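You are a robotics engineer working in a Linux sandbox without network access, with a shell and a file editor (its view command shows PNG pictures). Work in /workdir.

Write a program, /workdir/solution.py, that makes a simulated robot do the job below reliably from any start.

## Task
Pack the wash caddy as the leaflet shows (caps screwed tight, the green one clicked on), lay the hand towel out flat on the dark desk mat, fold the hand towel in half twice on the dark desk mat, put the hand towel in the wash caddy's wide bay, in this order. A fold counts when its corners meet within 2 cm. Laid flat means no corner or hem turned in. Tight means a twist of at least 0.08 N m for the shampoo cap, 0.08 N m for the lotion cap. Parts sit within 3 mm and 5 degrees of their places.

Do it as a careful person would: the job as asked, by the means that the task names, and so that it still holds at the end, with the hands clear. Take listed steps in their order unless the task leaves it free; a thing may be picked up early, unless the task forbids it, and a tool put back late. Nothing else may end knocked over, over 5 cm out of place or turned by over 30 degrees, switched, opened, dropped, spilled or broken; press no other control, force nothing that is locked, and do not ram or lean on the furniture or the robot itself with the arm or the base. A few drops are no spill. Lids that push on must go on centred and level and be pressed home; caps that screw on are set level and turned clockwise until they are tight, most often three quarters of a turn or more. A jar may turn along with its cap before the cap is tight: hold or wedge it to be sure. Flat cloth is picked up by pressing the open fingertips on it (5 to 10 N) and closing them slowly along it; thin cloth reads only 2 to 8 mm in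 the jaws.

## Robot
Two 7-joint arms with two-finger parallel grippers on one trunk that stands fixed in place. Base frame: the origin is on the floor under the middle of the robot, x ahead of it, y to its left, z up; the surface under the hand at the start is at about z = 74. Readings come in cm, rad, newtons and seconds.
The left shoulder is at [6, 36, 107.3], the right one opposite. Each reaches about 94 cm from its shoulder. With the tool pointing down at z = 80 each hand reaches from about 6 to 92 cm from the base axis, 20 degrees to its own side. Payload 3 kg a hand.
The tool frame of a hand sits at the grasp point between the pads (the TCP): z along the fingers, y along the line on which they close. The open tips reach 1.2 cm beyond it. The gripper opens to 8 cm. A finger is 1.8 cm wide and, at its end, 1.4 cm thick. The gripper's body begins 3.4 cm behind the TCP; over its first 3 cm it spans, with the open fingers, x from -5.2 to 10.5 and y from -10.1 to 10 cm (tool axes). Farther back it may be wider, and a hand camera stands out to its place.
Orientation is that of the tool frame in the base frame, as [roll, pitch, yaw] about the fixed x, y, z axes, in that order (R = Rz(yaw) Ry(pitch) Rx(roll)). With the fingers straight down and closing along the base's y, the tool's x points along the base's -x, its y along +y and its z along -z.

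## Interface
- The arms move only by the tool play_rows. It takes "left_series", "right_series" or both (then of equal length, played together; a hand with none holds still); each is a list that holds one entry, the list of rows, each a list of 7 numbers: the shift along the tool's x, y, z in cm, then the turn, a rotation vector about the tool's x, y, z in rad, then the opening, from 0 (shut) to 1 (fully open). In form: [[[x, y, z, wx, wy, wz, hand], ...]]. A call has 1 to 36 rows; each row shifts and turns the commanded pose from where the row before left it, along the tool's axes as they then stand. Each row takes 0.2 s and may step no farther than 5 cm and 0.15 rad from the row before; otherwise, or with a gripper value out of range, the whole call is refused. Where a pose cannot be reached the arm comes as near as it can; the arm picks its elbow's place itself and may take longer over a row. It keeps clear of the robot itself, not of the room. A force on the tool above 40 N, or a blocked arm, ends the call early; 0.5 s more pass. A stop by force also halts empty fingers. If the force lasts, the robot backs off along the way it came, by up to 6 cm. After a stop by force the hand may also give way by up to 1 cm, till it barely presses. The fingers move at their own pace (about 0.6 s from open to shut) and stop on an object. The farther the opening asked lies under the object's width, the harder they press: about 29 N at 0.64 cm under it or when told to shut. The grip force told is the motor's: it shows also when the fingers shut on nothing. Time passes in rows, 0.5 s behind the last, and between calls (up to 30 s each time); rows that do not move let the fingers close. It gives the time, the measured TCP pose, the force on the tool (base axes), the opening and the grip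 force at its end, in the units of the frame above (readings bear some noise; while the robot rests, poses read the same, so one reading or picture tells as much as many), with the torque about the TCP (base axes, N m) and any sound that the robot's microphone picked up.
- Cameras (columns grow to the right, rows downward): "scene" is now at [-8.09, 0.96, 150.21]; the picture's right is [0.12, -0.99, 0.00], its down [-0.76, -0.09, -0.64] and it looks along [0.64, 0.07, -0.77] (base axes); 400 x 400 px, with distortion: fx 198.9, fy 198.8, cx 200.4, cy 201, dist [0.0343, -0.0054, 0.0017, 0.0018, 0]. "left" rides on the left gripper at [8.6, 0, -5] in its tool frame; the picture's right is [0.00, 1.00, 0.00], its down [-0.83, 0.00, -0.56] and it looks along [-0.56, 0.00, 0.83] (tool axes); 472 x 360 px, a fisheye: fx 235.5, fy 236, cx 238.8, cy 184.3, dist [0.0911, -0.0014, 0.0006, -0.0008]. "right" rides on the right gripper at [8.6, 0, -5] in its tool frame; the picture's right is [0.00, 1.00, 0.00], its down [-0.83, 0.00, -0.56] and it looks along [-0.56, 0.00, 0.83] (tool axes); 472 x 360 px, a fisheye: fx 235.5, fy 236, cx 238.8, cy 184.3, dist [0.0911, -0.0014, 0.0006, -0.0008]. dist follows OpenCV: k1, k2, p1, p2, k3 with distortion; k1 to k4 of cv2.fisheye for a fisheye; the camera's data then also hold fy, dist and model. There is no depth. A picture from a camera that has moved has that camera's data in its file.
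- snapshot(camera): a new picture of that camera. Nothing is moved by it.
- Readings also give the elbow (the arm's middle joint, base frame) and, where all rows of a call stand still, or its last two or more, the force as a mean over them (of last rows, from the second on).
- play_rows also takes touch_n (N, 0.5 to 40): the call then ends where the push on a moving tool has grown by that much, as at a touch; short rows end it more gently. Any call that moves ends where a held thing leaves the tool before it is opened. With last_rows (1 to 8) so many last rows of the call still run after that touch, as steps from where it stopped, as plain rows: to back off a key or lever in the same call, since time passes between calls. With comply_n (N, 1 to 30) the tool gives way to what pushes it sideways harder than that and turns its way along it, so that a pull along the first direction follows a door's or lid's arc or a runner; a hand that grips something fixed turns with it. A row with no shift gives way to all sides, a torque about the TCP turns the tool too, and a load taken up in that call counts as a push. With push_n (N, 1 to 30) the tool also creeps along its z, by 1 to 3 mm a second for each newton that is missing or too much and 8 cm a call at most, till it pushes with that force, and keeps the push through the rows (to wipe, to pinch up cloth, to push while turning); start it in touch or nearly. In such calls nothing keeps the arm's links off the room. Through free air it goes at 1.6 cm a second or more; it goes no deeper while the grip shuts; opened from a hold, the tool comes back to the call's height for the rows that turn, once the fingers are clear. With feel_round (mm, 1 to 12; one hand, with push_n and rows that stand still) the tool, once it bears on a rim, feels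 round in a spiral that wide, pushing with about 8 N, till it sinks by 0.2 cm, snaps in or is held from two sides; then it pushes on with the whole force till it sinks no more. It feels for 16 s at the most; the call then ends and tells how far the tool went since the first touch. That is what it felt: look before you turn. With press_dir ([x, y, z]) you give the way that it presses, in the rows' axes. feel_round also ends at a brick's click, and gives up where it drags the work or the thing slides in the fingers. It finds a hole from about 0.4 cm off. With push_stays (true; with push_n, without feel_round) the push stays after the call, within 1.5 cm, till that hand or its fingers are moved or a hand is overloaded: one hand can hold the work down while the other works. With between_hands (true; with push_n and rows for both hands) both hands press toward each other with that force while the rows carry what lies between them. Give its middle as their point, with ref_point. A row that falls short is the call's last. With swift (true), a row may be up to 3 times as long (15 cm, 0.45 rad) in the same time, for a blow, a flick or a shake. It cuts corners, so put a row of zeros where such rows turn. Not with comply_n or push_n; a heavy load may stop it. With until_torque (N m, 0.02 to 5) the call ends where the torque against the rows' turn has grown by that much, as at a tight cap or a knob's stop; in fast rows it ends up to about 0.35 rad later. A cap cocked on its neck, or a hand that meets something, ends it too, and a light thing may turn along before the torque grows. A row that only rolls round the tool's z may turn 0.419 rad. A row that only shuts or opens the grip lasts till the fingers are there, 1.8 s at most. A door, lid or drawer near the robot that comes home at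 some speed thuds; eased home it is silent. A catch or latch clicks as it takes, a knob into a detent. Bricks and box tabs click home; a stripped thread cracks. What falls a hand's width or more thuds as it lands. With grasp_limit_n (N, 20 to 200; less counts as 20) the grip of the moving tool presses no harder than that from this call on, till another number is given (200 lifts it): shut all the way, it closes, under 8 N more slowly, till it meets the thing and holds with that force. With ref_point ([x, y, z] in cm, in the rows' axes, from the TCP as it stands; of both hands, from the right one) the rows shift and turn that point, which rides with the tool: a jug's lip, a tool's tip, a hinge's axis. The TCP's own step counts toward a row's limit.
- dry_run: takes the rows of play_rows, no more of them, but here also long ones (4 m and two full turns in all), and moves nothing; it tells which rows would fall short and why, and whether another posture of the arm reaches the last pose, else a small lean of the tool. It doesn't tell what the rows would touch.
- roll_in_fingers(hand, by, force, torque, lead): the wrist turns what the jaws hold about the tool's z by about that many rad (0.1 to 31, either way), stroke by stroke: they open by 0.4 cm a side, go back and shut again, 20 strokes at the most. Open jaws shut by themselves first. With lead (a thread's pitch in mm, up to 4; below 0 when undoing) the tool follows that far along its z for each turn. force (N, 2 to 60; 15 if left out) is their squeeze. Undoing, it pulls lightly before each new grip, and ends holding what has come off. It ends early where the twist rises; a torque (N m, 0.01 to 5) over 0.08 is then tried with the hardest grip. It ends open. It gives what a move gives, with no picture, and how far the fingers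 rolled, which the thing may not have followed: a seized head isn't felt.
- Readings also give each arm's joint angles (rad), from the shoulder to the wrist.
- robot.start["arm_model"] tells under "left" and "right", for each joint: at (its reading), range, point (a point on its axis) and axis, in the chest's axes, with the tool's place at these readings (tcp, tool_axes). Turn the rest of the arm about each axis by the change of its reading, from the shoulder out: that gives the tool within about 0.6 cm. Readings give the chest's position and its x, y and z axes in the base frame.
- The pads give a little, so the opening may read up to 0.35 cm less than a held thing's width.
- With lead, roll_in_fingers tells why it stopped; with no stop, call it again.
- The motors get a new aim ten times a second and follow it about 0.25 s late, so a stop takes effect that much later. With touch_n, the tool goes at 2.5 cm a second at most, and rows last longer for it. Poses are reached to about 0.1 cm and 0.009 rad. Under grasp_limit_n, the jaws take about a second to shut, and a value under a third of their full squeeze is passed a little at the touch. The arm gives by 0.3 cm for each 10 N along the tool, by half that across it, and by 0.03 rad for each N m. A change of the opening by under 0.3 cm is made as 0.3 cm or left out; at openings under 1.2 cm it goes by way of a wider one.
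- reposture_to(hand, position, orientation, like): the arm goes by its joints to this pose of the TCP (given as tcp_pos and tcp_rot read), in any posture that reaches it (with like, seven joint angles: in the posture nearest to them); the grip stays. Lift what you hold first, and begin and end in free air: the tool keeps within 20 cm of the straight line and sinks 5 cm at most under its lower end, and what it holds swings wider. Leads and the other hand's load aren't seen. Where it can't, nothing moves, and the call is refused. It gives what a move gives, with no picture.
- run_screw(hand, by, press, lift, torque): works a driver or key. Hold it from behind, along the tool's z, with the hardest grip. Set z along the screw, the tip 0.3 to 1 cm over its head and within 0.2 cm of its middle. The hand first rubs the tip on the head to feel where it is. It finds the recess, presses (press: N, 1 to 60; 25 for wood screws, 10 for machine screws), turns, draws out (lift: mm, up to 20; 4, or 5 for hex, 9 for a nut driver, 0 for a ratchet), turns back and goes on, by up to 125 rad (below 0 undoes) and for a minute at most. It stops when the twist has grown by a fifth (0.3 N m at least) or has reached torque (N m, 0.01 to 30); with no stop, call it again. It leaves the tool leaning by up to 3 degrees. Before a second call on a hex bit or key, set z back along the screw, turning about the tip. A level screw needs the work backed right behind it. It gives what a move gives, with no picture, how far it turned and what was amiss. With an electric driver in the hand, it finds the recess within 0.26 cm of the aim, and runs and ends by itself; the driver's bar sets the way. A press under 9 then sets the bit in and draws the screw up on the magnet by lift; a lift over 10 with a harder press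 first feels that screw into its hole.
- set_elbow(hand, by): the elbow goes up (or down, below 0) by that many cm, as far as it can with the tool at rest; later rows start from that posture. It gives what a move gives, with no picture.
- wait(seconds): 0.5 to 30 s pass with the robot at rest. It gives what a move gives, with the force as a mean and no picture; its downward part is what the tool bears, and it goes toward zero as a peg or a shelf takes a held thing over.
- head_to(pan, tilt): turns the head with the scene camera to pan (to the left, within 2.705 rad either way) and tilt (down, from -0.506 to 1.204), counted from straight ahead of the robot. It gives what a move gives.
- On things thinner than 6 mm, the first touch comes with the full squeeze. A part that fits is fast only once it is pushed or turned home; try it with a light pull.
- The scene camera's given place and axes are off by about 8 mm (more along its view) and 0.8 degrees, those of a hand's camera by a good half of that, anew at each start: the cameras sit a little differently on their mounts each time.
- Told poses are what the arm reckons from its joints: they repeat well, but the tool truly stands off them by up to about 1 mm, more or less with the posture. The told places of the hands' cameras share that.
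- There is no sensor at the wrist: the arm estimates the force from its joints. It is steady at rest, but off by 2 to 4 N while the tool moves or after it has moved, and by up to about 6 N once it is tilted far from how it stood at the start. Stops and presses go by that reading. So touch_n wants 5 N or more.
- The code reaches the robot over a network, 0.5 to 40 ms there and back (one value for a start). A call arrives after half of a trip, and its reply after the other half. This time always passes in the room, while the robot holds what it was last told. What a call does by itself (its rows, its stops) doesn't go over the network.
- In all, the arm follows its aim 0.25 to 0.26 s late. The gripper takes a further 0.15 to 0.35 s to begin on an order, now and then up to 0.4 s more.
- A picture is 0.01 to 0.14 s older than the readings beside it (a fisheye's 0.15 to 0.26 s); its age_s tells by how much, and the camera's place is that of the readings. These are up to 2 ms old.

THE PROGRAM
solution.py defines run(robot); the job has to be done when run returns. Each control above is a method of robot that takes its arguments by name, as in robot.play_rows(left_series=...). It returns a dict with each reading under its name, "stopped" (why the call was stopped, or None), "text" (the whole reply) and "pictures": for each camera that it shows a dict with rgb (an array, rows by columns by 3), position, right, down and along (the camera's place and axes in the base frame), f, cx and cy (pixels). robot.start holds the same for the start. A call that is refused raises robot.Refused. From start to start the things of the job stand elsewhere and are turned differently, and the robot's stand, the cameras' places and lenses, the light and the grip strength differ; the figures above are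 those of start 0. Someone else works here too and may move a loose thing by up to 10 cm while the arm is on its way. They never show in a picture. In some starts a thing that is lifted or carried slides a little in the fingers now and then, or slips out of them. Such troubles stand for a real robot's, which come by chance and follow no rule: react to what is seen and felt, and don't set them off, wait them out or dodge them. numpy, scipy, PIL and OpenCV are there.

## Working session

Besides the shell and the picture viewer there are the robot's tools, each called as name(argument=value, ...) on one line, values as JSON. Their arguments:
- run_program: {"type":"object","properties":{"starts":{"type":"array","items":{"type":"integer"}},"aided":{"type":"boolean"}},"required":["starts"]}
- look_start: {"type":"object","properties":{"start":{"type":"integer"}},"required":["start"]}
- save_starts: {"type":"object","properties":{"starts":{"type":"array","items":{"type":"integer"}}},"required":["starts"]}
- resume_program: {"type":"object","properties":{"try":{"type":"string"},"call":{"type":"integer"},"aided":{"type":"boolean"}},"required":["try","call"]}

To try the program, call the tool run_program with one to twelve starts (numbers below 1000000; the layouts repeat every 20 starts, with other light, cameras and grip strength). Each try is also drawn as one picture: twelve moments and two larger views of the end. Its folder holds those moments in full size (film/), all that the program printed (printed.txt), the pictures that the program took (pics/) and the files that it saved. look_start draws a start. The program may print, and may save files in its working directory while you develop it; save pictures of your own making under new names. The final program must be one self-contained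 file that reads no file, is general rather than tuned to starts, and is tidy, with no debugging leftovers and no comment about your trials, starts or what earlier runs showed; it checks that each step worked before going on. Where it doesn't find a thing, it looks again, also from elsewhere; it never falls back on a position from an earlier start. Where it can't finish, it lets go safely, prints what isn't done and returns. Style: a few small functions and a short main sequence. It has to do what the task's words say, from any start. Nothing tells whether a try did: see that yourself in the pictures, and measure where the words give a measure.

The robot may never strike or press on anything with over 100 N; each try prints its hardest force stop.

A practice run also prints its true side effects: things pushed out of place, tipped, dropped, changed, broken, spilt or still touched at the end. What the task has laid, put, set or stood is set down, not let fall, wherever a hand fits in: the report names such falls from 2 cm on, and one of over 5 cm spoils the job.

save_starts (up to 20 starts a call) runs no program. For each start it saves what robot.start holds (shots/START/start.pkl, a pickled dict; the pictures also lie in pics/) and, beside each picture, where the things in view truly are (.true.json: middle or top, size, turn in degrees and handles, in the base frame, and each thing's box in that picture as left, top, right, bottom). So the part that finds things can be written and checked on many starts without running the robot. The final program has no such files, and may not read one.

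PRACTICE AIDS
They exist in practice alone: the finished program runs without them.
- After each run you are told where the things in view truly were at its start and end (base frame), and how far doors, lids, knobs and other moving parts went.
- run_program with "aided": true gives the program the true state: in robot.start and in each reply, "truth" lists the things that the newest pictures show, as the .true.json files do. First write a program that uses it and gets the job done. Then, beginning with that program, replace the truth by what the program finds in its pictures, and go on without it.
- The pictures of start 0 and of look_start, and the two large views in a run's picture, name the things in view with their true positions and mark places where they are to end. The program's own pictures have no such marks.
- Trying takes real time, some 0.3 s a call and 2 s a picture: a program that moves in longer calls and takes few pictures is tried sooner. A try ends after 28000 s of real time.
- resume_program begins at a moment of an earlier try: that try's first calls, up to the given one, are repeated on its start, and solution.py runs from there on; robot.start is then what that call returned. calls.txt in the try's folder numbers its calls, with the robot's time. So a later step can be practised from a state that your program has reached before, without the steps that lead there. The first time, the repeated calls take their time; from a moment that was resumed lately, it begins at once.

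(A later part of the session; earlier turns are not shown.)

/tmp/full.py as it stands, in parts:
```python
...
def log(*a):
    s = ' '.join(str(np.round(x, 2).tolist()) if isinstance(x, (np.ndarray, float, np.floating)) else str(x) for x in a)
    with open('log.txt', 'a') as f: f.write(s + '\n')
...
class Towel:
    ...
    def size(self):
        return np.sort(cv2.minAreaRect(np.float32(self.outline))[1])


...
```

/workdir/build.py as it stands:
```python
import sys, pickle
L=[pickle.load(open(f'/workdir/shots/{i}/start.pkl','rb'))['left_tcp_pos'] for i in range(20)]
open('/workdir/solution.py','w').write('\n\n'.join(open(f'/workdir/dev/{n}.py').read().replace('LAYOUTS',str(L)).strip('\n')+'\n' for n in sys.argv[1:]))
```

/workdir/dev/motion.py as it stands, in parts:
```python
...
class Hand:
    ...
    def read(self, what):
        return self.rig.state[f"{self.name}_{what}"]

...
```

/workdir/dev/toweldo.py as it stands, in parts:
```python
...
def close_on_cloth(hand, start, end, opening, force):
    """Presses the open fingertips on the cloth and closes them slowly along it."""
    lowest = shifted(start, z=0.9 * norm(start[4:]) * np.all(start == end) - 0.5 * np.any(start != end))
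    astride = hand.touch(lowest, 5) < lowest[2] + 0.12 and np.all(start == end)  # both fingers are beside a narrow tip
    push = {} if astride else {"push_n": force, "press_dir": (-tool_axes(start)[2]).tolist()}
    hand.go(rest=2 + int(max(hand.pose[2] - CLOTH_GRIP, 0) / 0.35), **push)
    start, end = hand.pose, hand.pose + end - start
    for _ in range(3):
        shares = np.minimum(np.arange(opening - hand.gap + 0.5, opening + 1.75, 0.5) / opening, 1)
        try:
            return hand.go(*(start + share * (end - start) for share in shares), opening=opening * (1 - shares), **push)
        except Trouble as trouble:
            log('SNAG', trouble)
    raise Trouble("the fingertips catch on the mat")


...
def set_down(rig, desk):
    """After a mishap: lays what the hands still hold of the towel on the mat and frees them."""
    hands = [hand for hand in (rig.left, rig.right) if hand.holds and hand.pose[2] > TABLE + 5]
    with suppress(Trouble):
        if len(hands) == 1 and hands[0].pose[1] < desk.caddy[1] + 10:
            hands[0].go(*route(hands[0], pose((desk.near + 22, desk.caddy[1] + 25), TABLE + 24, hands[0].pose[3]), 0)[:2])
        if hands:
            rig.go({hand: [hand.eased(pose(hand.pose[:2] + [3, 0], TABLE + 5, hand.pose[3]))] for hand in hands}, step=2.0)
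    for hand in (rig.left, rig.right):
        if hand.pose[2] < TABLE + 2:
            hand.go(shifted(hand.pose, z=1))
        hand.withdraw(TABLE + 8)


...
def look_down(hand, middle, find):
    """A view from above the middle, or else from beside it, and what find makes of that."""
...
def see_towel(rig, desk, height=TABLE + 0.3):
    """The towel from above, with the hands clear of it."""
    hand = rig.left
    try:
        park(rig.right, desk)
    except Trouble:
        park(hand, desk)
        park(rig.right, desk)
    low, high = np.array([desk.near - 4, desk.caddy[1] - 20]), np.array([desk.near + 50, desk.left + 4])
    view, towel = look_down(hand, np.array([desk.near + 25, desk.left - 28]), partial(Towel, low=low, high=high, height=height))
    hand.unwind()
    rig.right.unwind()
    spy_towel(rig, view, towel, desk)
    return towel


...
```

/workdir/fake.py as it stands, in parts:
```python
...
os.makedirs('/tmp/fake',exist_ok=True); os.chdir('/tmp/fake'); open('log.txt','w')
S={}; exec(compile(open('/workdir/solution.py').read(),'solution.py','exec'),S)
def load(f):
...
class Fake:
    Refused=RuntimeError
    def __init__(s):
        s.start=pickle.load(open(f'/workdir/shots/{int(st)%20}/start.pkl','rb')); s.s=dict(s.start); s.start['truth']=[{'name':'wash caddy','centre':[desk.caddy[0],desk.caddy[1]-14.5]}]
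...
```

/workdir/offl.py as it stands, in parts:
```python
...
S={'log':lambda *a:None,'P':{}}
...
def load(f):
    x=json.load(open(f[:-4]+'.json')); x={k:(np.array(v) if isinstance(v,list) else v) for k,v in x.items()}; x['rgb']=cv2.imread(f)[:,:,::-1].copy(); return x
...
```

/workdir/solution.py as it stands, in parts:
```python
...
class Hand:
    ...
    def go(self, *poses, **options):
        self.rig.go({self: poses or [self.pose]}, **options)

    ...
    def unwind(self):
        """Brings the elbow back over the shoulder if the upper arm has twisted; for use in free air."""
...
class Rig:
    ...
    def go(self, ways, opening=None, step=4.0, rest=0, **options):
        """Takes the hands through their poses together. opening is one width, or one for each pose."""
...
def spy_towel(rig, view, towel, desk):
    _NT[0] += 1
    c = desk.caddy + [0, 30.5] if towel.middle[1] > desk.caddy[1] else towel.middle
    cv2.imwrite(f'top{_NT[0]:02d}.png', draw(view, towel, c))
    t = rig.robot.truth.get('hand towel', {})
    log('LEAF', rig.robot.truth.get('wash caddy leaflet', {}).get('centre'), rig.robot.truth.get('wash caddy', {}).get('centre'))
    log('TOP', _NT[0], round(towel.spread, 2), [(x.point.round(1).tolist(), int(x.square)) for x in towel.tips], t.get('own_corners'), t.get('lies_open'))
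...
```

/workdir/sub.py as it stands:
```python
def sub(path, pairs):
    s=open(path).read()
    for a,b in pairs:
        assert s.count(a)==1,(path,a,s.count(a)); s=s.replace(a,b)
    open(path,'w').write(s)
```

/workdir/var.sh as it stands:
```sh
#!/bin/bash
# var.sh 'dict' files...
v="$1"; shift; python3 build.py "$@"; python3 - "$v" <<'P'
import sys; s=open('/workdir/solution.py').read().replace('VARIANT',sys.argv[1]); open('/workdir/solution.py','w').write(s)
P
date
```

```bash
cd /workdir; cat > /tmp/t.py <<'E'
import sys; sys.path.insert(0,'/workdir')
from offl import *
n=0
for d in sorted(glob.glob('/workdir/runs/028_start*')+glob.glob('/workdir/runs/027_start*')):
    L=open(d+'/log.txt').read().split('\n'); pics=[f for f in sorted(glob.glob(d+'/pics/*.png')) if '/000_' not in f]; k=-1
    for l in L:
        if ' snap ' in l: k+=1
        if l.startswith('DESK'): v=[float(x) for x in re.findall(r'-?\d+\.\d*',l)]; desk=S['Desk'](v[0],v[1],np.array(v[2:4])); mount=np.array(v[4:])
        if l.startswith('TOP') and k<len(pics):
            V=S['View'](load(pics[k]),mount)
            if V.camera['position'][1]<desk.caddy[1]+5: continue
            try:
                a,b=[S['Towel'](V,np.array([desk.near-4,desk.caddy[1]-m]),np.array([desk.near+50,desk.left+4]),74.3) for m in (8,20)]
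            except Exception as e: print(d,l[:10],e); continue
            n+=1
            if abs(a.spread-b.spread)>0.005: print(d,l[:10],a.spread,b.spread,b.middle-desk.caddy,b.size())
print(n)
E
python3 /tmp/t.py
```

```text
/workdir/runs/028_start99 TOP 9 0.08 0.06937867887508177 0.2939088729016787 [ -1.40410636 -12.01841918] [15.99999905 21.98737717]
/workdir/runs/028_start99 TOP 10 0.0 0.06934379768912144 0.2954436450839329 [ -1.53514405 -12.04514758] [15.96693134 22.12818146]
319
```

```bash
cd /workdir; cat > /tmp/e.py <<'E'
from sub import sub
sub('dev/toweldo.py', [
('''        try:
            return hand.go(*(start + share * (end - start) for share in shares), opening=opening * (1 - shares), **push)
        except Trouble as trouble:
            log('SNAG', trouble)
''','''        with suppress(Trouble):
            return hand.go(*(start + share * (end - start) for share in shares), opening=opening * (1 - shares), **push)
        log('SNAG')
''')])
E
python3 - < /tmp/e.py
cat > clean.py <<'E'
# builds the final solution.py from dev/ without the debugging hooks
import re, ast, collections
src='\n\n'.join(open(f'/workdir/dev/{n}.py').read().strip('\n')+'\n' for n in 'base kitsee kitdo towelsee toweldo main'.split())
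out=[]
for l in src.split('\n'):
    if re.match(r'\s*(log|spy\w*|bay_looks)\(',l): continue
    out.append(re.sub(r'; log\(.*\)$','',l).rstrip())
src='\n'.join(out)
assert not re.search(r'\b(log|spy\w*|truth|VARIANT)\b',src)
open('/workdir/solution.py','w').write(src)
t=ast.parse(src)
loads=collections.Counter(n.id for n in ast.walk(t) if isinstance(n,ast.Name) and isinstance(n.ctx,ast.Load))+collections.Counter(n.attr for n in ast.walk(t) if isinstance(n,ast.Attribute) and isinstance(n.ctx,ast.Load))
for n in ast.walk(t):
    if isinstance(n,(ast.FunctionDef,ast.ClassDef)) and not loads[n.name] and n.name not in('run','__init__'): print('unused',n.name)
    if isinstance(n,ast.alias) and not loads[n.asname or n.name]: print('unused import',n.name)
    if isinstance(n,ast.FunctionDef):
        ld={x.id for x in ast.walk(n) if isinstance(x,ast.Name) and isinstance(x.ctx,ast.Load)}
        for x in ast.walk(n):
            v=x.id if isinstance(x,ast.Name) and isinstance(x.ctx,ast.Store) else x.arg if isinstance(x,ast.arg) else None
            if v and v not in ld and v not in('_','self'): print('unused var',n.name,v)
for n in t.body:
    if isinstance(n,ast.Assign):
        for x in ast.walk(n):
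            if isinstance(x,ast.Name) and isinstance(x.ctx,ast.Store) and not loads[x.id]: print('unused const',x.id)
print(len(out),'lines; longest',max(map(len,out)))
E
python3 clean.py; cat fake.py | head -60
```

```text
unused var see_towel view
1134 lines; longest 148
# kinematic smoke test of solution.py with the towel pictures of a run: fake.py RUN START [-v]
import sys,re,glob,json,os,pickle,ast,cv2,numpy as np
from scipy.spatial.transform import Rotation as R
run,st=sys.argv[1:3]; d=f'/workdir/runs/{run}_start{st}'
os.makedirs('/tmp/fake',exist_ok=True); os.chdir('/tmp/fake'); open('log.txt','w')
S={}; exec(compile(open('/workdir/solution.py').read(),'solution.py','exec'),S)
def load(f):
    x=json.load(open(f[:-4]+'.json')); x={k:(np.array(v) if isinstance(v,list) else v) for k,v in x.items()}; x['rgb']=cv2.imread(f)[:,:,::-1].copy(); return x
L=open(d+'/log.txt').read().split('\n'); pics=[f for f in sorted(glob.glob(d+'/pics/*.png')) if '/000_' not in f]; k=-1; tops=[]
for l in L:
    if ' snap ' in l: k+=1
    if l.startswith('TOP'): tops.append(pics[k])
    if l.startswith('DESK'):
        n=[float(x) for x in re.findall(r'-?\d+\.\d*',l)]; desk=S['Desk'](n[0],n[1],np.array(n[2:4])); mount=n[4:]
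class Fake:
    Refused=RuntimeError
    def __init__(s):
        s.start=pickle.load(open(f'/workdir/shots/{int(st)%20}/start.pkl','rb')); s.s=dict(s.start); s.start['truth']=[{'name':'wash caddy','centre':[desk.caddy[0],desk.caddy[1]-14.5]}]
    def snapshot(s,camera): return {'pictures':{camera:load(tops.pop(0))}}
    def play_rows(s,**kw):
        for h in ('left','right'):
            if h+'_series' in kw:
                g=s.s[h+'_finger_gap']; shut={6:.7,8:1.9}.get(round(g),.45) if g>2.5 else g
                p=np.array(s.s[h+'_tcp_pos']); A=R.from_euler('xyz',s.s[h+'_tcp_rot'])
                for r in kw[h+'_series'][0]:
                    assert np.linalg.norm(r[:3])<=5 and np.linalg.norm(r[3:6])<=.15+1e-9 and 0<=r[6]<=1,r
                    p=p+A.apply(r[:3]); A=A*R.from_rotvec(r[3:6])
                s.s[h+'_tcp_pos']=p.round(2).tolist(); s.s[h+'_tcp_rot']=A.as_euler('xyz').tolist(); s.s[h+'_finger_gap']=max(r[6]*8,shut)
        return dict(s.s,stopped=None,text='')
    def reposture_to(s,**kw): return dict(s.s,stopped=None,text='')
def fd(rig,kit): rig.left.mount[:]=mount; return desk
S['find_desk']=fd; S['spy_cloth']=lambda tag,*h:S['log'](tag,[x.pose.round(2).tolist() for x in h])
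try: S['run'](Fake())
except IndexError as e:
    if tops: raise
print(st,' '.join(l[5:] for l in open('log.txt').read().split('\n') if l.startswith('MOVE ')))
```

```bash
cd /workdir; python3 - <<'E'
from sub import sub
sub('dev/toweldo.py', [("    view, towel = look_down(hand, np.array([desk.near + 25","    _, towel = look_down(hand, np.array([desk.near + 25"),
("    rig.right.unwind()\n    spy_towel(rig, view, towel, desk)","    rig.right.unwind()\n    spy_towel(rig, _, towel, desk)")])
E
./var.sh "{}" base dbg kitsee kitdo towelsee toweldo mt; python3 fake.py 026 40; python3 fake.py 026 59; python3 clean.py; python3 -c "import solution"; cp solution.py dev/solution_029.py
```

```text
40 hang diagonal hem hem hem hem fold fold bay
59 hang diagonal hem hem fold fold bay
1134 lines; longest 148
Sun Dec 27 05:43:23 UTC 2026
```

run_program(starts=[100,101,102,103,104,105,106,107,108,109,110,119])

```text
start 100: the program ran to its end; ended at 863 s after 319 calls; force stops 0; side effects: none; picture: runs/029_start100/film.png
truly, at the start (base frame, cm): shampoo bottle middle [45.0, -27.8, 79.4], turned -90.0 degrees; lotion bottle middle [62.0, -27.8, 79.4], turned -90.0 degrees; mist bottle middle [53.5, -27.8, 80.2], turned -90.0 degrees; shampoo cap middle [53.5, -34.5, 75.4], turned -90.0 degrees; lotion cap middle [45.0, -34.5, 75.4], turned -90.0 degrees; mist cap middle [62.0, -34.5, 76.2], turned -90.0 degrees; hand towel middle [54.9, 31.5, 76.6], its own corners [[47.3, 41.1, 74.3], [59.6, 38.6, 74.3], [69.5, 27.6, 74.6], [53.3, 38.6, 76.8]], 23% lying open; dark desk mat top [58.5, 9.0, 74.0], turned -90.0 degrees; wash caddy's wide bay top [53.5, -2.4, 74.6], turned -90.0 degrees; bottle tray middle [53.5, -31.0, 74.6], turned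 -90.0 degrees; wash caddy middle [53.5, -7.0, 76.3], turned -90.0 degrees; wash caddy leaflet middle [81.2, -4.0, 87.3], turned -86.0 degrees
truly, at the end (base frame, cm): shampoo bottle middle [61.6, -17.2, 79.6], turned -92.0 degrees; lotion bottle middle [53.4, -17.0, 79.6], turned -91.0 degrees; mist bottle middle [45.2, -16.8, 80.4], turned -91.0 degrees; shampoo cap middle [61.6, -17.2, 84.0], turned 62.0 degrees; lotion cap middle [53.4, -17.0, 84.0], turned 61.0 degrees; mist cap middle [45.2, -16.8, 84.9], turned -89.0 degrees; hand towel middle [53.1, -2.5, 75.8], its own corners [[44.0, -10.2, 76.0], [43.9, -9.5, 77.4], [44.3, -10.0, 74.9], [44.1, -9.7, 75.4]], 25% lying open; dark desk mat top [58.5, 9.0, 74.0], turned -90.0 degrees; wash caddy's wide bay top [53.7, -2.5, 74.6], turned -91.0 degrees; wash caddy middle [53.6, -7.1, 76.3], turned -91.0 degrees; bottle tray middle [53.5, -31.0, 74.6], turned -90.0 degrees; wash caddy leaflet middle [81.2, -4.0, 87.3], turned -86.0 degrees
truly, parts that move: socket bar switch turns from -6 (shut) to 6 (open) degrees: -6 at the start, -6 to -6 on the way, -6 at the end
trying again: the pinch got too little or too much cloth
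trying again: the pinch got too little or too much cloth

start 101: the program ran to its end; ended at 685 s after 249 calls; force stops 0; side effects: none; picture: runs/029_start101/film.png
truly, at the start (base frame, cm): shampoo bottle middle [50.0, -42.8, 79.4], turned -90.0 degrees; lotion bottle middle [67.0, -42.8, 79.4], turned -90.0 degrees; mist bottle middle [58.5, -42.8, 80.2], turned -90.0 degrees; shampoo cap middle [58.5, -49.5, 75.4], turned -90.0 degrees; lotion cap middle [50.0, -49.5, 75.4], turned -90.0 degrees; mist cap middle [67.0, -49.5, 76.2], turned -90.0 degrees; hand towel middle [59.9, 16.5, 76.6], its own corners [[52.3, 26.1, 74.3], [64.6, 23.6, 74.3], [74.5, 12.6, 74.6], [58.3, 23.6, 76.8]], 23% lying open; dark desk mat top [63.5, -6.0, 74.0], turned -90.0 degrees; wash caddy's wide bay top [58.5, -17.4, 74.6], turned -90.0 degrees; wash caddy middle [58.5, -22.0, 76.3], turned -90.0 degrees; bottle tray middle [58.5, -46.0, 74.6], turned -90.0 degrees; socket bar switch middle [98.9, 19.8, 82.1], turned to -6.0 degrees (shut -6.0, open 6.0)
truly, at the end (base frame, cm): shampoo bottle middle [66.7, -31.8, 79.6], turned -92.0 degrees; lotion bottle middle [58.5, -31.8, 79.6], turned -90.0 degrees; mist bottle middle [50.3, -31.7, 80.4], turned -90.0 degrees; shampoo cap middle [66.7, -31.8, 84.0], turned 178.0 degrees; lotion cap middle [58.5, -31.8, 84.0], turned 179.0 degrees; mist cap middle [50.3, -31.7, 84.9], turned -90.0 degrees; hand towel middle [57.6, -17.2, 75.8], its own corners [[48.7, -24.9, 76.0], [48.7, -24.4, 77.2], [49.1, -24.8, 74.9], [48.9, -24.6, 75.5]], 26% lying open; dark desk mat top [63.5, -6.0, 74.0], turned -90.0 degrees; wash caddy's wide bay top [58.5, -17.4, 74.6], turned -90.0 degrees; wash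 caddy middle [58.5, -22.0, 76.3], turned -90.0 degrees; bottle tray middle [58.5, -46.0, 74.6], turned -90.0 degrees; wash caddy leaflet middle [86.7, -20.3, 87.3], turned -92.0 degrees
truly, parts that move: socket bar switch turns from -6 (shut) to 6 (open) degrees: -6 at the start, -6 to -6 on the way, -6 at the end

start 102: the program ran to its end; ended at 677 s after 249 calls; force stops 0; side effects: none; picture: runs/029_start102/film.png
truly, at the start (base frame, cm): shampoo bottle middle [45.0, -32.8, 79.4], turned -90.0 degrees; lotion bottle middle [62.0, -32.8, 79.4], turned -90.0 degrees; mist bottle middle [53.5, -32.8, 80.2], turned -90.0 degrees; shampoo cap middle [53.5, -39.5, 75.4], turned -90.0 degrees; lotion cap middle [45.0, -39.5, 75.4], turned -90.0 degrees; mist cap middle [62.0, -39.5, 76.2], turned -90.0 degrees; hand towel middle [54.9, 26.5, 76.6], its own corners [[47.3, 36.1, 74.3], [59.6, 33.6, 74.3], [69.5, 22.6, 74.6], [53.3, 33.6, 76.8]], 23% lying open; dark desk mat top [58.5, 4.0, 74.0], turned -90.0 degrees; wash caddy's wide bay top [53.5, -7.4, 74.6], turned -90.0 degrees; wash caddy middle [53.5, -12.0, 76.3], turned -90.0 degrees; bottle tray middle [53.5, -36.0, 74.6], turned -90.0 degrees; wash caddy leaflet middle [82.3, -11.5, 87.3], turned -92.0 degrees
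truly, at the end (base frame, cm): shampoo bottle middle [61.7, -22.1, 79.6], turned -92.0 degrees; lotion bottle middle [53.5, -22.0, 79.6], turned -92.0 degrees; mist bottle middle [45.4, -21.8, 80.4], turned -91.0 degrees; shampoo cap middle [61.7, -22.1, 84.0], turned 178.0 degrees; lotion cap middle [53.5, -22.0, 84.0], turned 177.0 degrees; mist cap middle [45.4, -21.8, 84.9], turned -90.0 degrees; hand towel middle [53.2, -7.6, 75.8], its own corners [[45.3, -15.7, 75.9], [44.6, -15.1, 77.3], [44.2, -14.7, 74.9], [45.0, -14.6, 75.5]], 25% lying open; dark desk mat top [58.5, 4.0, 74.0], turned -90.0 degrees; wash caddy's wide bay top [53.9, -7.5, 74.6], turned -92.0 degrees; wash caddy middle [53.8, -12.1, 76.3], turned -92.0 degrees; bottle tray middle [53.5, -36.0, 74.6], turned -90.0 degrees; wash caddy leaflet middle [82.3, -11.5, 87.3], turned -92.0 degrees
truly, parts that move: socket bar switch turns from -6 (shut) to 6 (open) degrees: -6 at the start, -6 to -6 on the way, -6 at the end

start 103: the program ran to its end; ended at 824 s after 308 calls; force stops 0; side effects: none; picture: runs/029_start103/film.png
truly, at the start (base frame, cm): shampoo bottle middle [45.0, -47.8, 79.4], turned -90.0 degrees; lotion bottle middle [62.0, -47.8, 79.4], turned -90.0 degrees; mist bottle middle [53.5, -47.8, 80.2], turned -90.0 degrees; shampoo cap middle [53.5, -54.5, 75.4], turned -90.0 degrees; lotion cap middle [45.0, -54.5, 75.4], turned -90.0 degrees; mist cap middle [62.0, -54.5, 76.2], turned -90.0 degrees; hand towel middle [54.9, 11.5, 76.6], its own corners [[47.3, 21.1, 74.3], [59.6, 18.6, 74.3], [69.5, 7.6, 74.6], [53.3, 18.6, 76.8]], 23% lying open; dark desk mat top [58.5, -11.0, 74.0], turned -90.0 degrees; wash caddy's wide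 bay top [53.5, -22.4, 74.6], turned -90.0 degrees; wash caddy middle [53.5, -27.0, 76.3], turned -90.0 degrees; bottle tray middle [53.5, -51.0, 74.6], turned -90.0 degrees; wash caddy leaflet middle [82.9, -26.4, 87.3], turned -93.0 degrees
truly, at the end (base frame, cm): shampoo bottle middle [61.7, -36.8, 79.6], turned -91.0 degrees; lotion bottle middle [53.5, -36.8, 79.6], turned -91.0 degrees; mist bottle middle [45.3, -36.8, 80.4], turned -90.0 degrees; shampoo cap middle [61.7, -36.8, 84.0], turned 179.0 degrees; lotion cap middle [53.5, -36.8, 84.0], turned 180.0 degrees; mist cap middle [45.3, -36.8, 84.9], turned -90.0 degrees; hand towel middle [52.1, -22.5, 75.9], its own corners [[43.9, -30.6, 75.9], [43.9, -30.0, 77.2], [43.3, -30.0, 74.9], [43.5, -30.1, 75.5]], 26% lying open; dark desk mat top [58.5, -11.0, 74.0], turned -90.0 degrees; wash caddy's wide bay top [53.5, -22.4, 74.6], turned -90.0 degrees; wash caddy middle [53.5, -27.0, 76.3], turned -90.0 degrees; bottle tray middle [53.5, -51.0, 74.6], turned -90.0 degrees; wash caddy leaflet middle [82.9, -26.4, 87.3], turned -93.0 degrees
truly, parts that move: socket bar switch turns from -6 (shut) to 6 (open) degrees: -6 at the start, -6 to -6 on the way, -6 at the end
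trying again: ('cap', 'pink') has moved

start 104: the program ran to its end; ended at 689 s after 255 calls; force stops 0; side effects: none; picture: runs/029_start104/film.png
truly, at the start (base frame, cm): shampoo bottle middle [40.0, -37.8, 79.4], turned -90.0 degrees; lotion bottle middle [57.0, -37.8, 79.4], turned -90.0 degrees; mist bottle middle [48.5, -37.8, 80.2], turned -90.0 degrees; shampoo cap middle [48.5, -44.5, 75.4], turned -90.0 degrees; lotion cap middle [40.0, -44.5, 75.4], turned -90.0 degrees; mist cap middle [57.0, -44.5, 76.2], turned -90.0 degrees; hand towel middle [49.9, 21.5, 76.6], its own corners [[42.3, 31.1, 74.3], [54.6, 28.6, 74.3], [64.5, 17.6, 74.6], [48.3, 28.6, 76.8]], 23% lying open; dark desk mat top [53.5, -1.0, 74.0], turned -90.0 degrees; wash caddy's wide bay top [48.5, -12.4, 74.6], turned -90.0 degrees; wash caddy middle [48.5, -17.0, 76.3], turned -90.0 degrees; bottle tray middle [48.5, -41.0, 74.6], turned -90.0 degrees; wash caddy leaflet middle [78.2, -13.7, 87.3], turned -99.0 degrees; socket bar switch middle [88.9, 24.8, 82.1], turned to -6.0 degrees (shut -6.0, open 6.0)
truly, at the end (base frame, cm): shampoo bottle middle [56.6, -26.9, 79.6], turned -90.0 degrees; lotion bottle middle [48.4, -26.8, 79.6], turned -90.0 degrees; mist bottle middle [40.3, -26.9, 80.4], turned -90.0 degrees; shampoo cap middle [56.6, -26.9, 84.0], turned 180.0 degrees; lotion cap middle [48.4, -26.8, 84.0], turned 179.0 degrees; mist cap middle [40.3, -26.9, 84.9], turned -90.0 degrees; hand towel middle [47.4, -13.0, 75.9], its own corners [[38.5, -20.4, 76.8], [38.1, -20.0, 76.1], [38.7, -20.9, 75.4], [38.6, -20.4, 74.9]], 26% lying open; dark desk mat top [53.5, -1.0, 74.0], turned -90.0 degrees; wash caddy's wide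 bay top [48.5, -12.4, 74.6], turned -90.0 degrees; wash caddy middle [48.5, -17.0, 76.3], turned -90.0 degrees; bottle tray middle [48.5, -41.0, 74.6], turned -90.0 degrees; wash caddy leaflet middle [78.2, -13.7, 87.3], turned -99.0 degrees
truly, parts that move: socket bar switch turns from -6 (shut) to 6 (open) degrees: -6 at the start, -6 to -6 on the way, -6 at the end

start 105: the program ran to its end; ended at 669 s after 251 calls; force stops 0; side effects: none; picture: runs/029_start105/film.png
truly, at the start (base frame, cm): shampoo bottle middle [45.0, -32.8, 79.4], turned -90.0 degrees; lotion bottle middle [62.0, -32.8, 79.4], turned -90.0 degrees; mist bottle middle [53.5, -32.8, 80.2], turned -90.0 degrees; shampoo cap middle [53.5, -39.5, 75.4], turned -90.0 degrees; lotion cap middle [45.0, -39.5, 75.4], turned -90.0 degrees; mist cap middle [62.0, -39.5, 76.2], turned -90.0 degrees; hand towel middle [54.9, 26.5, 76.6], its own corners [[47.3, 36.1, 74.3], [59.6, 33.6, 74.3], [69.5, 22.6, 74.6], [53.3, 33.6, 76.8]], 23% lying open; dark desk mat top [58.5, 4.0, 74.0], turned -90.0 degrees; wash caddy's wide bay top [53.5, -7.4, 74.6], turned -90.0 degrees; bottle tray middle [53.5, -36.0, 74.6], turned -90.0 degrees; wash caddy middle [53.5, -12.0, 76.3], turned -90.0 degrees; wash caddy leaflet middle [81.5, -9.9, 87.3], turned -86.0 degrees
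truly, at the end (base frame, cm): shampoo bottle middle [61.6, -22.1, 79.6], turned -92.0 degrees; lotion bottle middle [53.5, -22.1, 79.6], turned -91.0 degrees; mist bottle middle [45.3, -22.0, 80.4], turned -90.0 degrees; shampoo cap middle [61.6, -22.1, 84.0], turned 178.0 degrees; lotion cap middle [53.5, -22.1, 84.0], turned 179.0 degrees; mist cap middle [45.3, -22.0, 84.9], turned -90.0 degrees; hand towel middle [53.1, -7.5, 75.8], its own corners [[43.7, -14.8, 75.8], [43.5, -14.3, 77.1], [44.1, -14.5, 74.9], [43.7, -14.1, 75.4]], 25% lying open; dark desk mat top [58.5, 4.0, 74.0], turned -90.0 degrees; wash caddy's wide bay top [53.6, -7.7, 74.6], turned -90.0 degrees; wash caddy middle [53.5, -12.3, 76.3], turned -90.0 degrees; bottle tray middle [53.5, -36.0, 74.6], turned -90.0 degrees; wash caddy leaflet middle [81.5, -9.9, 87.3], turned -86.0 degrees
truly, parts that move: socket bar switch turns from -6 (shut) to 6 (open) degrees: -6 at the start, -6 to -6 on the way, -6 at the end

start 106: the program ran to its end; ended at 690 s after 253 calls; force stops 0; side effects: none; picture: runs/029_start106/film.png
truly, at the start (base frame, cm): shampoo bottle middle [35.0, -47.8, 79.4], turned -90.0 degrees; lotion bottle middle [52.0, -47.8, 79.4], turned -90.0 degrees; mist bottle middle [43.5, -47.8, 80.2], turned -90.0 degrees; shampoo cap middle [43.5, -54.5, 75.4], turned -90.0 degrees; lotion cap middle [35.0, -54.5, 75.4], turned -90.0 degrees; mist cap middle [52.0, -54.5, 76.2], turned -90.0 degrees; hand towel middle [44.9, 11.5, 76.6], its own corners [[37.3, 21.1, 74.3], [49.6, 18.6, 74.3], [59.5, 7.6, 74.6], [43.3, 18.6, 76.8]], 23% lying open; dark desk mat top [48.5, -11.0, 74.0], turned -90.0 degrees; wash caddy's wide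 bay top [43.5, -22.4, 74.6], turned -90.0 degrees; wash caddy leaflet middle [71.5, -25.4, 87.3], turned -92.0 degrees; wash caddy middle [43.5, -27.0, 76.3], turned -90.0 degrees; bottle tray middle [43.5, -51.0, 74.6], turned -90.0 degrees; socket bar switch middle [83.9, 14.8, 82.1], turned to -6.0 degrees (shut -6.0, open 6.0)
truly, at the end (base frame, cm): shampoo bottle middle [51.7, -36.8, 79.6], turned -91.0 degrees; lotion bottle middle [43.5, -36.8, 79.6], turned -90.0 degrees; mist bottle middle [35.3, -36.8, 80.4], turned -90.0 degrees; shampoo cap middle [51.7, -36.8, 84.0], turned 178.0 degrees; lotion cap middle [43.5, -36.8, 84.0], turned 179.0 degrees; mist cap middle [35.3, -36.8, 84.9], turned -90.0 degrees; hand towel middle [42.5, -22.6, 75.8], its own corners [[33.3, -30.2, 76.0], [33.7, -29.9, 76.9], [33.9, -30.3, 74.9], [33.9, -30.1, 75.5]], 26% lying open; dark desk mat top [48.5, -11.0, 74.0], turned -90.0 degrees; wash caddy's wide bay top [43.5, -22.4, 74.6], turned -90.0 degrees; wash caddy middle [43.5, -27.0, 76.3], turned -90.0 degrees; bottle tray middle [43.5, -51.0, 74.6], turned -90.0 degrees; wash caddy leaflet middle [71.5, -25.4, 87.3], turned -92.0 degrees
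truly, parts that move: socket bar switch turns from -6 (shut) to 6 (open) degrees: -6 at the start, -6 to -6 on the way, -6 at the end

start 107: the program ran to its end; ended at 676 s after 253 calls; force stops 1, the hardest at 40 N; side effects: none; picture: runs/029_start107/film.png
truly, at the start (base frame, cm): shampoo bottle middle [40.0, -47.8, 79.4], turned -90.0 degrees; lotion bottle middle [57.0, -47.8, 79.4], turned -90.0 degrees; mist bottle middle [48.5, -47.8, 80.2], turned -90.0 degrees; shampoo cap middle [48.5, -54.5, 75.4], turned -90.0 degrees; lotion cap middle [40.0, -54.5, 75.4], turned -90.0 degrees; mist cap middle [57.0, -54.5, 76.2], turned -90.0 degrees; hand towel middle [49.9, 11.5, 76.6], its own corners [[42.3, 21.1, 74.3], [54.6, 18.6, 74.3], [64.5, 7.6, 74.6], [48.3, 18.6, 76.8]], 23% lying open; dark desk mat top [53.5, -11.0, 74.0], turned -90.0 degrees; wash caddy's wide bay top [48.5, -22.4, 74.6], turned -90.0 degrees; wash caddy middle [48.5, -27.0, 76.3], turned -90.0 degrees; bottle tray middle [48.5, -51.0, 74.6], turned -90.0 degrees; socket bar switch middle [88.9, 14.8, 82.1], turned to -6.0 degrees (shut -6.0, open 6.0); wash caddy leaflet middle [75.5, -28.0, 87.3], turned -90.0 degrees
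truly, at the end (base frame, cm): shampoo bottle middle [56.7, -36.8, 79.6], turned -91.0 degrees; lotion bottle middle [48.5, -36.7, 79.6], turned -90.0 degrees; mist bottle middle [40.3, -36.8, 80.4], turned -90.0 degrees; shampoo cap middle [56.7, -36.8, 84.0], turned 178.0 degrees; lotion cap middle [48.5, -36.7, 84.0], turned 180.0 degrees; mist cap middle [40.3, -36.8, 84.9], turned -90.0 degrees; hand towel middle [47.8, -21.9, 75.8], its own corners [[38.3, -29.0, 76.0], [38.4, -28.4, 77.2], [39.1, -29.5, 75.0], [38.9, -29.2, 75.5]], 26% lying open; dark desk mat top [53.5, -11.0, 74.0], turned -90.0 degrees; wash caddy's wide bay top [48.5, -22.4, 74.6], turned -90.0 degrees; wash caddy middle [48.5, -27.0, 76.3], turned -90.0 degrees; bottle tray middle [48.5, -51.0, 74.6], turned -90.0 degrees; wash caddy leaflet middle [75.5, -28.0, 87.3], turned -90.0 degrees
truly, parts that move: socket bar switch turns from -6 (shut) to 6 (open) degrees: -6 at the start, -6 to -6 on the way, -6 at the end

start 108: the program ran to its end; ended at 712 s after 267 calls; force stops 0; side effects: none; picture: runs/029_start108/film.png
truly, at the start (base frame, cm): shampoo bottle middle [45.0, -37.8, 79.4], turned -90.0 degrees; lotion bottle middle [62.0, -37.8, 79.4], turned -90.0 degrees; mist bottle middle [53.5, -37.8, 80.2], turned -90.0 degrees; shampoo cap middle [53.5, -44.5, 75.4], turned -90.0 degrees; lotion cap middle [45.0, -44.5, 75.4], turned -90.0 degrees; mist cap middle [62.0, -44.5, 76.2], turned -90.0 degrees; hand towel middle [54.9, 21.5, 76.6], its own corners [[47.3, 31.1, 74.3], [59.6, 28.6, 74.3], [69.5, 17.6, 74.6], [53.3, 28.6, 76.8]], 23% lying open; dark desk mat top [58.5, -1.0, 74.0], turned -90.0 degrees; wash caddy's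 wide bay top [53.5, -12.4, 74.6], turned -90.0 degrees; wash caddy middle [53.5, -17.0, 76.3], turned -90.0 degrees; bottle tray middle [53.5, -41.0, 74.6], turned -90.0 degrees; wash caddy leaflet middle [80.3, -16.0, 87.3], turned -88.0 degrees; socket bar switch middle [93.9, 24.8, 82.1], turned to -6.0 degrees (shut -6.0, open 6.0)
truly, at the end (base frame, cm): shampoo bottle middle [61.7, -26.7, 79.6], turned -92.0 degrees; lotion bottle middle [53.5, -26.8, 79.6], turned -91.0 degrees; mist bottle middle [45.3, -26.7, 80.4], turned -90.0 degrees; shampoo cap middle [61.7, -26.7, 84.0], turned 178.0 degrees; lotion cap middle [53.5, -26.8, 84.0], turned 179.0 degrees; mist cap middle [45.3, -26.7, 84.9], turned -90.0 degrees; hand towel middle [52.4, -12.4, 75.8], its own corners [[43.3, -20.0, 76.0], [43.6, -19.7, 77.1], [43.7, -20.0, 74.9], [43.6, -19.9, 75.5]], 26% lying open; dark desk mat top [58.5, -1.0, 74.0], turned -90.0 degrees; wash caddy's wide bay top [53.5, -12.3, 74.6], turned -90.0 degrees; wash caddy middle [53.5, -16.9, 76.3], turned -90.0 degrees; bottle tray middle [53.5, -41.0, 74.6], turned -90.0 degrees; wash caddy leaflet middle [80.3, -16.0, 87.3], turned -88.0 degrees
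truly, parts that move: socket bar switch turns from -6 (shut) to 6 (open) degrees: -6 at the start, -6 to -6 on the way, -6 at the end
trying again: the pinch got too little or too much cloth

start 109: the program ran to its end; ended at 667 s after 253 calls; force stops 0; side effects: none; picture: runs/029_start109/film.png
truly, at the start (base frame, cm): shampoo bottle middle [35.0, -32.8, 79.4], turned -90.0 degrees; lotion bottle middle [52.0, -32.8, 79.4], turned -90.0 degrees; mist bottle middle [43.5, -32.8, 80.2], turned -90.0 degrees; shampoo cap middle [43.5, -39.5, 75.4], turned -90.0 degrees; lotion cap middle [35.0, -39.5, 75.4], turned -90.0 degrees; mist cap middle [52.0, -39.5, 76.2], turned -90.0 degrees; hand towel middle [44.9, 26.5, 76.6], its own corners [[37.3, 36.1, 74.3], [49.6, 33.6, 74.3], [59.5, 22.6, 74.6], [43.3, 33.6, 76.8]], 23% lying open; dark desk mat top [48.5, 4.0, 74.0], turned -90.0 degrees; wash caddy's wide bay top [43.5, -7.4, 74.6], turned -90.0 degrees; wash caddy leaflet middle [70.5, -13.0, 87.3], turned -90.0 degrees; bottle tray middle [43.5, -36.0, 74.6], turned -90.0 degrees; socket bar switch middle [83.9, 29.8, 82.1], turned to -6.0 degrees (shut -6.0, open 6.0); wash caddy middle [43.5, -12.0, 76.3], turned -90.0 degrees
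truly, at the end (base frame, cm): shampoo bottle middle [51.7, -21.8, 79.6], turned -91.0 degrees; lotion bottle middle [43.4, -21.8, 79.6], turned -90.0 degrees; mist bottle middle [35.3, -21.7, 80.4], turned -90.0 degrees; shampoo cap middle [51.7, -21.8, 84.0], turned 179.0 degrees; lotion cap middle [43.4, -21.8, 84.0], turned -179.0 degrees; mist cap middle [35.3, -21.7, 84.9], turned -90.0 degrees; hand towel middle [43.2, -6.9, 75.8], its own corners [[33.4, -13.8, 75.9], [33.8, -12.9, 77.2], [34.2, -14.2, 74.9], [34.0, -14.0, 75.4]], 26% lying open; dark desk mat top [48.5, 4.0, 74.0], turned -90.0 degrees; wash caddy's wide bay top [43.5, -7.4, 74.6], turned -90.0 degrees; wash caddy middle [43.5, -12.0, 76.3], turned -90.0 degrees; bottle tray middle [43.5, -36.0, 74.6], turned -90.0 degrees; wash caddy leaflet middle [70.5, -13.0, 87.3], turned -90.0 degrees
truly, parts that move: socket bar switch turns from -6 (shut) to 6 (open) degrees: -6 at the start, -6 to -6 on the way, -6 at the end

start 110: the program ran to its end; ended at 696 s after 261 calls; force stops 0; side effects: none; picture: runs/029_start110/film.png
truly, at the start (base frame, cm): shampoo bottle middle [45.0, -37.8, 79.4], turned -90.0 degrees; lotion bottle middle [62.0, -37.8, 79.4], turned -90.0 degrees; mist bottle middle [53.5, -37.8, 80.2], turned -90.0 degrees; shampoo cap middle [53.5, -44.5, 75.4], turned -90.0 degrees; lotion cap middle [45.0, -44.5, 75.4], turned -90.0 degrees; mist cap middle [62.0, -44.5, 76.2], turned -90.0 degrees; hand towel middle [54.9, 21.5, 76.6], its own corners [[47.3, 31.1, 74.3], [59.6, 28.6, 74.3], [69.5, 17.6, 74.6], [53.3, 28.6, 76.8]], 23% lying open; dark desk mat top [58.5, -1.0, 74.0], turned -90.0 degrees; wash caddy's wide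 bay top [53.5, -12.4, 74.6], turned -90.0 degrees; wash caddy middle [53.5, -17.0, 76.3], turned -90.0 degrees; bottle tray middle [53.5, -41.0, 74.6], turned -90.0 degrees; socket bar switch middle [93.9, 24.8, 82.1], turned to -6.0 degrees (shut -6.0, open 6.0); wash caddy leaflet middle [82.9, -13.6, 87.3], turned -82.0 degrees
truly, at the end (base frame, cm): shampoo bottle middle [61.7, -27.0, 79.6], turned -90.0 degrees; lotion bottle middle [53.5, -27.0, 79.6], turned -91.0 degrees; mist bottle middle [45.3, -26.9, 80.4], turned -90.0 degrees; shampoo cap middle [61.7, -27.0, 84.0], turned 179.0 degrees; lotion cap middle [53.5, -27.0, 84.0], turned 179.0 degrees; mist cap middle [45.3, -26.9, 84.9], turned -90.0 degrees; hand towel middle [52.1, -13.3, 75.8], its own corners [[42.7, -21.1, 76.2], [44.2, -20.9, 77.5], [43.3, -20.8, 75.0], [43.0, -21.0, 75.6]], 26% lying open; dark desk mat top [58.5, -1.0, 74.0], turned -90.0 degrees; wash caddy's wide bay top [53.6, -12.5, 74.6], turned -90.0 degrees; wash caddy middle [53.6, -17.1, 76.3], turned -90.0 degrees; bottle tray middle [53.5, -41.0, 74.6], turned -90.0 degrees; wash caddy leaflet middle [82.9, -13.6, 87.3], turned -82.0 degrees
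truly, parts that move: socket bar switch turns from -6 (shut) to 6 (open) degrees: -6 at the start, -6 to -6 on the way, -6 at the end
trying again: the pinch got too little or too much cloth

start 119: the program ran to its end; ended at 1020 s after 387 calls; force stops 1, the hardest at 40 N; side effects: none; picture: runs/029_start119/film.png
truly, at the start (base frame, cm): shampoo bottle middle [50.0, -47.8, 79.4], turned -90.0 degrees; lotion bottle middle [67.0, -47.8, 79.4], turned -90.0 degrees; mist bottle middle [58.5, -47.8, 80.2], turned -90.0 degrees; shampoo cap middle [58.5, -54.5, 75.4], turned -90.0 degrees; lotion cap middle [50.0, -54.5, 75.4], turned -90.0 degrees; mist cap middle [67.0, -54.5, 76.2], turned -90.0 degrees; hand towel middle [59.9, 11.5, 76.6], its own corners [[52.3, 21.1, 74.3], [64.6, 18.6, 74.3], [74.5, 7.6, 74.6], [58.3, 18.6, 76.8]], 23% lying open; dark desk mat top [63.5, -11.0, 74.0], turned -90.0 degrees; wash caddy's wide bay top [58.5, -22.4, 74.6], turned -90.0 degrees; wash caddy middle [58.5, -27.0, 76.3], turned -90.0 degrees; bottle tray middle [58.5, -51.0, 74.6], turned -90.0 degrees; wash caddy leaflet middle [87.0, -24.2, 87.3], turned -83.0 degrees
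truly, at the end (base frame, cm): shampoo bottle middle [66.7, -36.8, 79.6], turned -92.0 degrees; lotion bottle middle [58.5, -36.8, 79.6], turned -91.0 degrees; mist bottle middle [50.4, -36.9, 80.4], turned -90.0 degrees; shampoo cap middle [66.7, -36.8, 84.0], turned 178.0 degrees; lotion cap middle [58.5, -36.8, 84.0], turned 179.0 degrees; mist cap middle [50.4, -36.9, 84.9], turned -90.0 degrees; hand towel middle [57.8, -23.0, 76.0], its own corners [[49.7, -31.4, 76.7], [49.5, -31.1, 76.1], [50.1, -30.6, 75.5], [50.4, -30.9, 75.0]], 25% lying open; dark desk mat top [63.5, -11.0, 74.0], turned -90.0 degrees; wash caddy's wide bay top [58.6, -22.4, 74.6], turned -90.0 degrees; wash caddy middle [58.6, -27.0, 76.3], turned -90.0 degrees; bottle tray middle [58.5, -51.0, 74.6], turned -90.0 degrees; wash caddy leaflet middle [87.0, -24.2, 87.3], turned -83.0 degrees
truly, parts that move: socket bar switch turns from -6 (shut) to 6 (open) degrees: -6 at the start, -6 to -6 on the way, -6 at the end
trying again: stopped in row 3 (left hand): the held thing left the tool; the commanded pose is now the measured one
```

```bash
cd /workdir; ls runs/029_start100; grep -h "^TOP" runs/028_start8[0-4]/log.txt | grep -E " 0\.2[5-8] " | sed -E 's/^(TOP [0-9]+ [0-9.]+).*(\[\[[^()]*\]\]) .*/\1 \2/' | grep -v "41.1\|, 76.8\]\]$" | head -30
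```

```text
calls.txt
film
film.png
pics
printed.txt
solution.py
TOP 9 0.27 [[69.6, 20.3, 75.4], [69.5, 20.5, 76.7], [68.5, 20.1, 74.3], [68.7, 19.8, 74.9]]
TOP 10 0.25 [[43.9, -9.5, 76.1], [43.9, -9.3, 77.2], [42.9, -9.0, 74.9], [43.0, -8.8, 75.5]]
TOP 7 0.27 [[75.1, 5.0, 75.2], [74.9, 5.6, 76.4], [73.9, 5.0, 74.3], [73.8, 4.9, 74.9]]
TOP 14 0.26 [[74.2, 5.1, 76.2], [74.6, 5.2, 75.4], [73.8, 5.5, 74.9], [74.1, 5.6, 74.3]]
TOP 15 0.25 [[49.6, -25.3, 76.7], [48.5, -24.6, 76.2], [48.8, -24.3, 75.6], [49.1, -24.7, 75.1]]
TOP 7 0.27 [[70.5, 15.3, 75.3], [70.2, 15.3, 76.4], [69.9, 15.6, 74.3], [69.7, 15.2, 74.8]]
TOP 8 0.25 [[43.3, -14.0, 76.0], [43.2, -13.2, 76.9], [43.8, -14.1, 74.9], [43.6, -13.8, 75.4]]
TOP 19 0.26 [[70.0, 16.2, 74.8], [69.2, 16.0, 74.3], [69.9, 16.6, 76.3], [70.0, 16.1, 75.3]]
TOP 20 0.26 [[70.6, 15.9, 74.8], [69.8, 15.7, 74.3], [70.8, 16.7, 76.0], [70.7, 15.8, 75.3]]
TOP 21 0.25 [[43.8, -15.4, 75.4], [43.8, -14.8, 74.9], [44.7, -15.0, 76.7], [43.5, -14.7, 76.0]]
TOP 9 0.28 [[69.6, 2.4, 76.3], [69.4, 1.2, 76.1], [68.9, 1.2, 74.9], [68.0, 1.0, 74.3]]
TOP 22 0.27 [[68.7, 0.1, 74.9], [68.9, 0.9, 74.3], [69.2, 0.5, 76.3], [69.4, 0.6, 75.2]]
TOP 23 0.26 [[43.7, -29.3, 75.5], [43.8, -29.5, 74.9], [44.8, -30.3, 76.8], [44.1, -29.3, 76.1]]
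TOP 7 0.27 [[65.0, 10.2, 75.4], [65.0, 11.5, 76.5], [64.4, 10.4, 74.3], [64.0, 10.2, 74.9]]
TOP 8 0.26 [[38.6, -20.9, 76.1], [39.9, -20.6, 77.1], [39.1, -21.1, 74.9], [39.2, -20.8, 75.5]]
```

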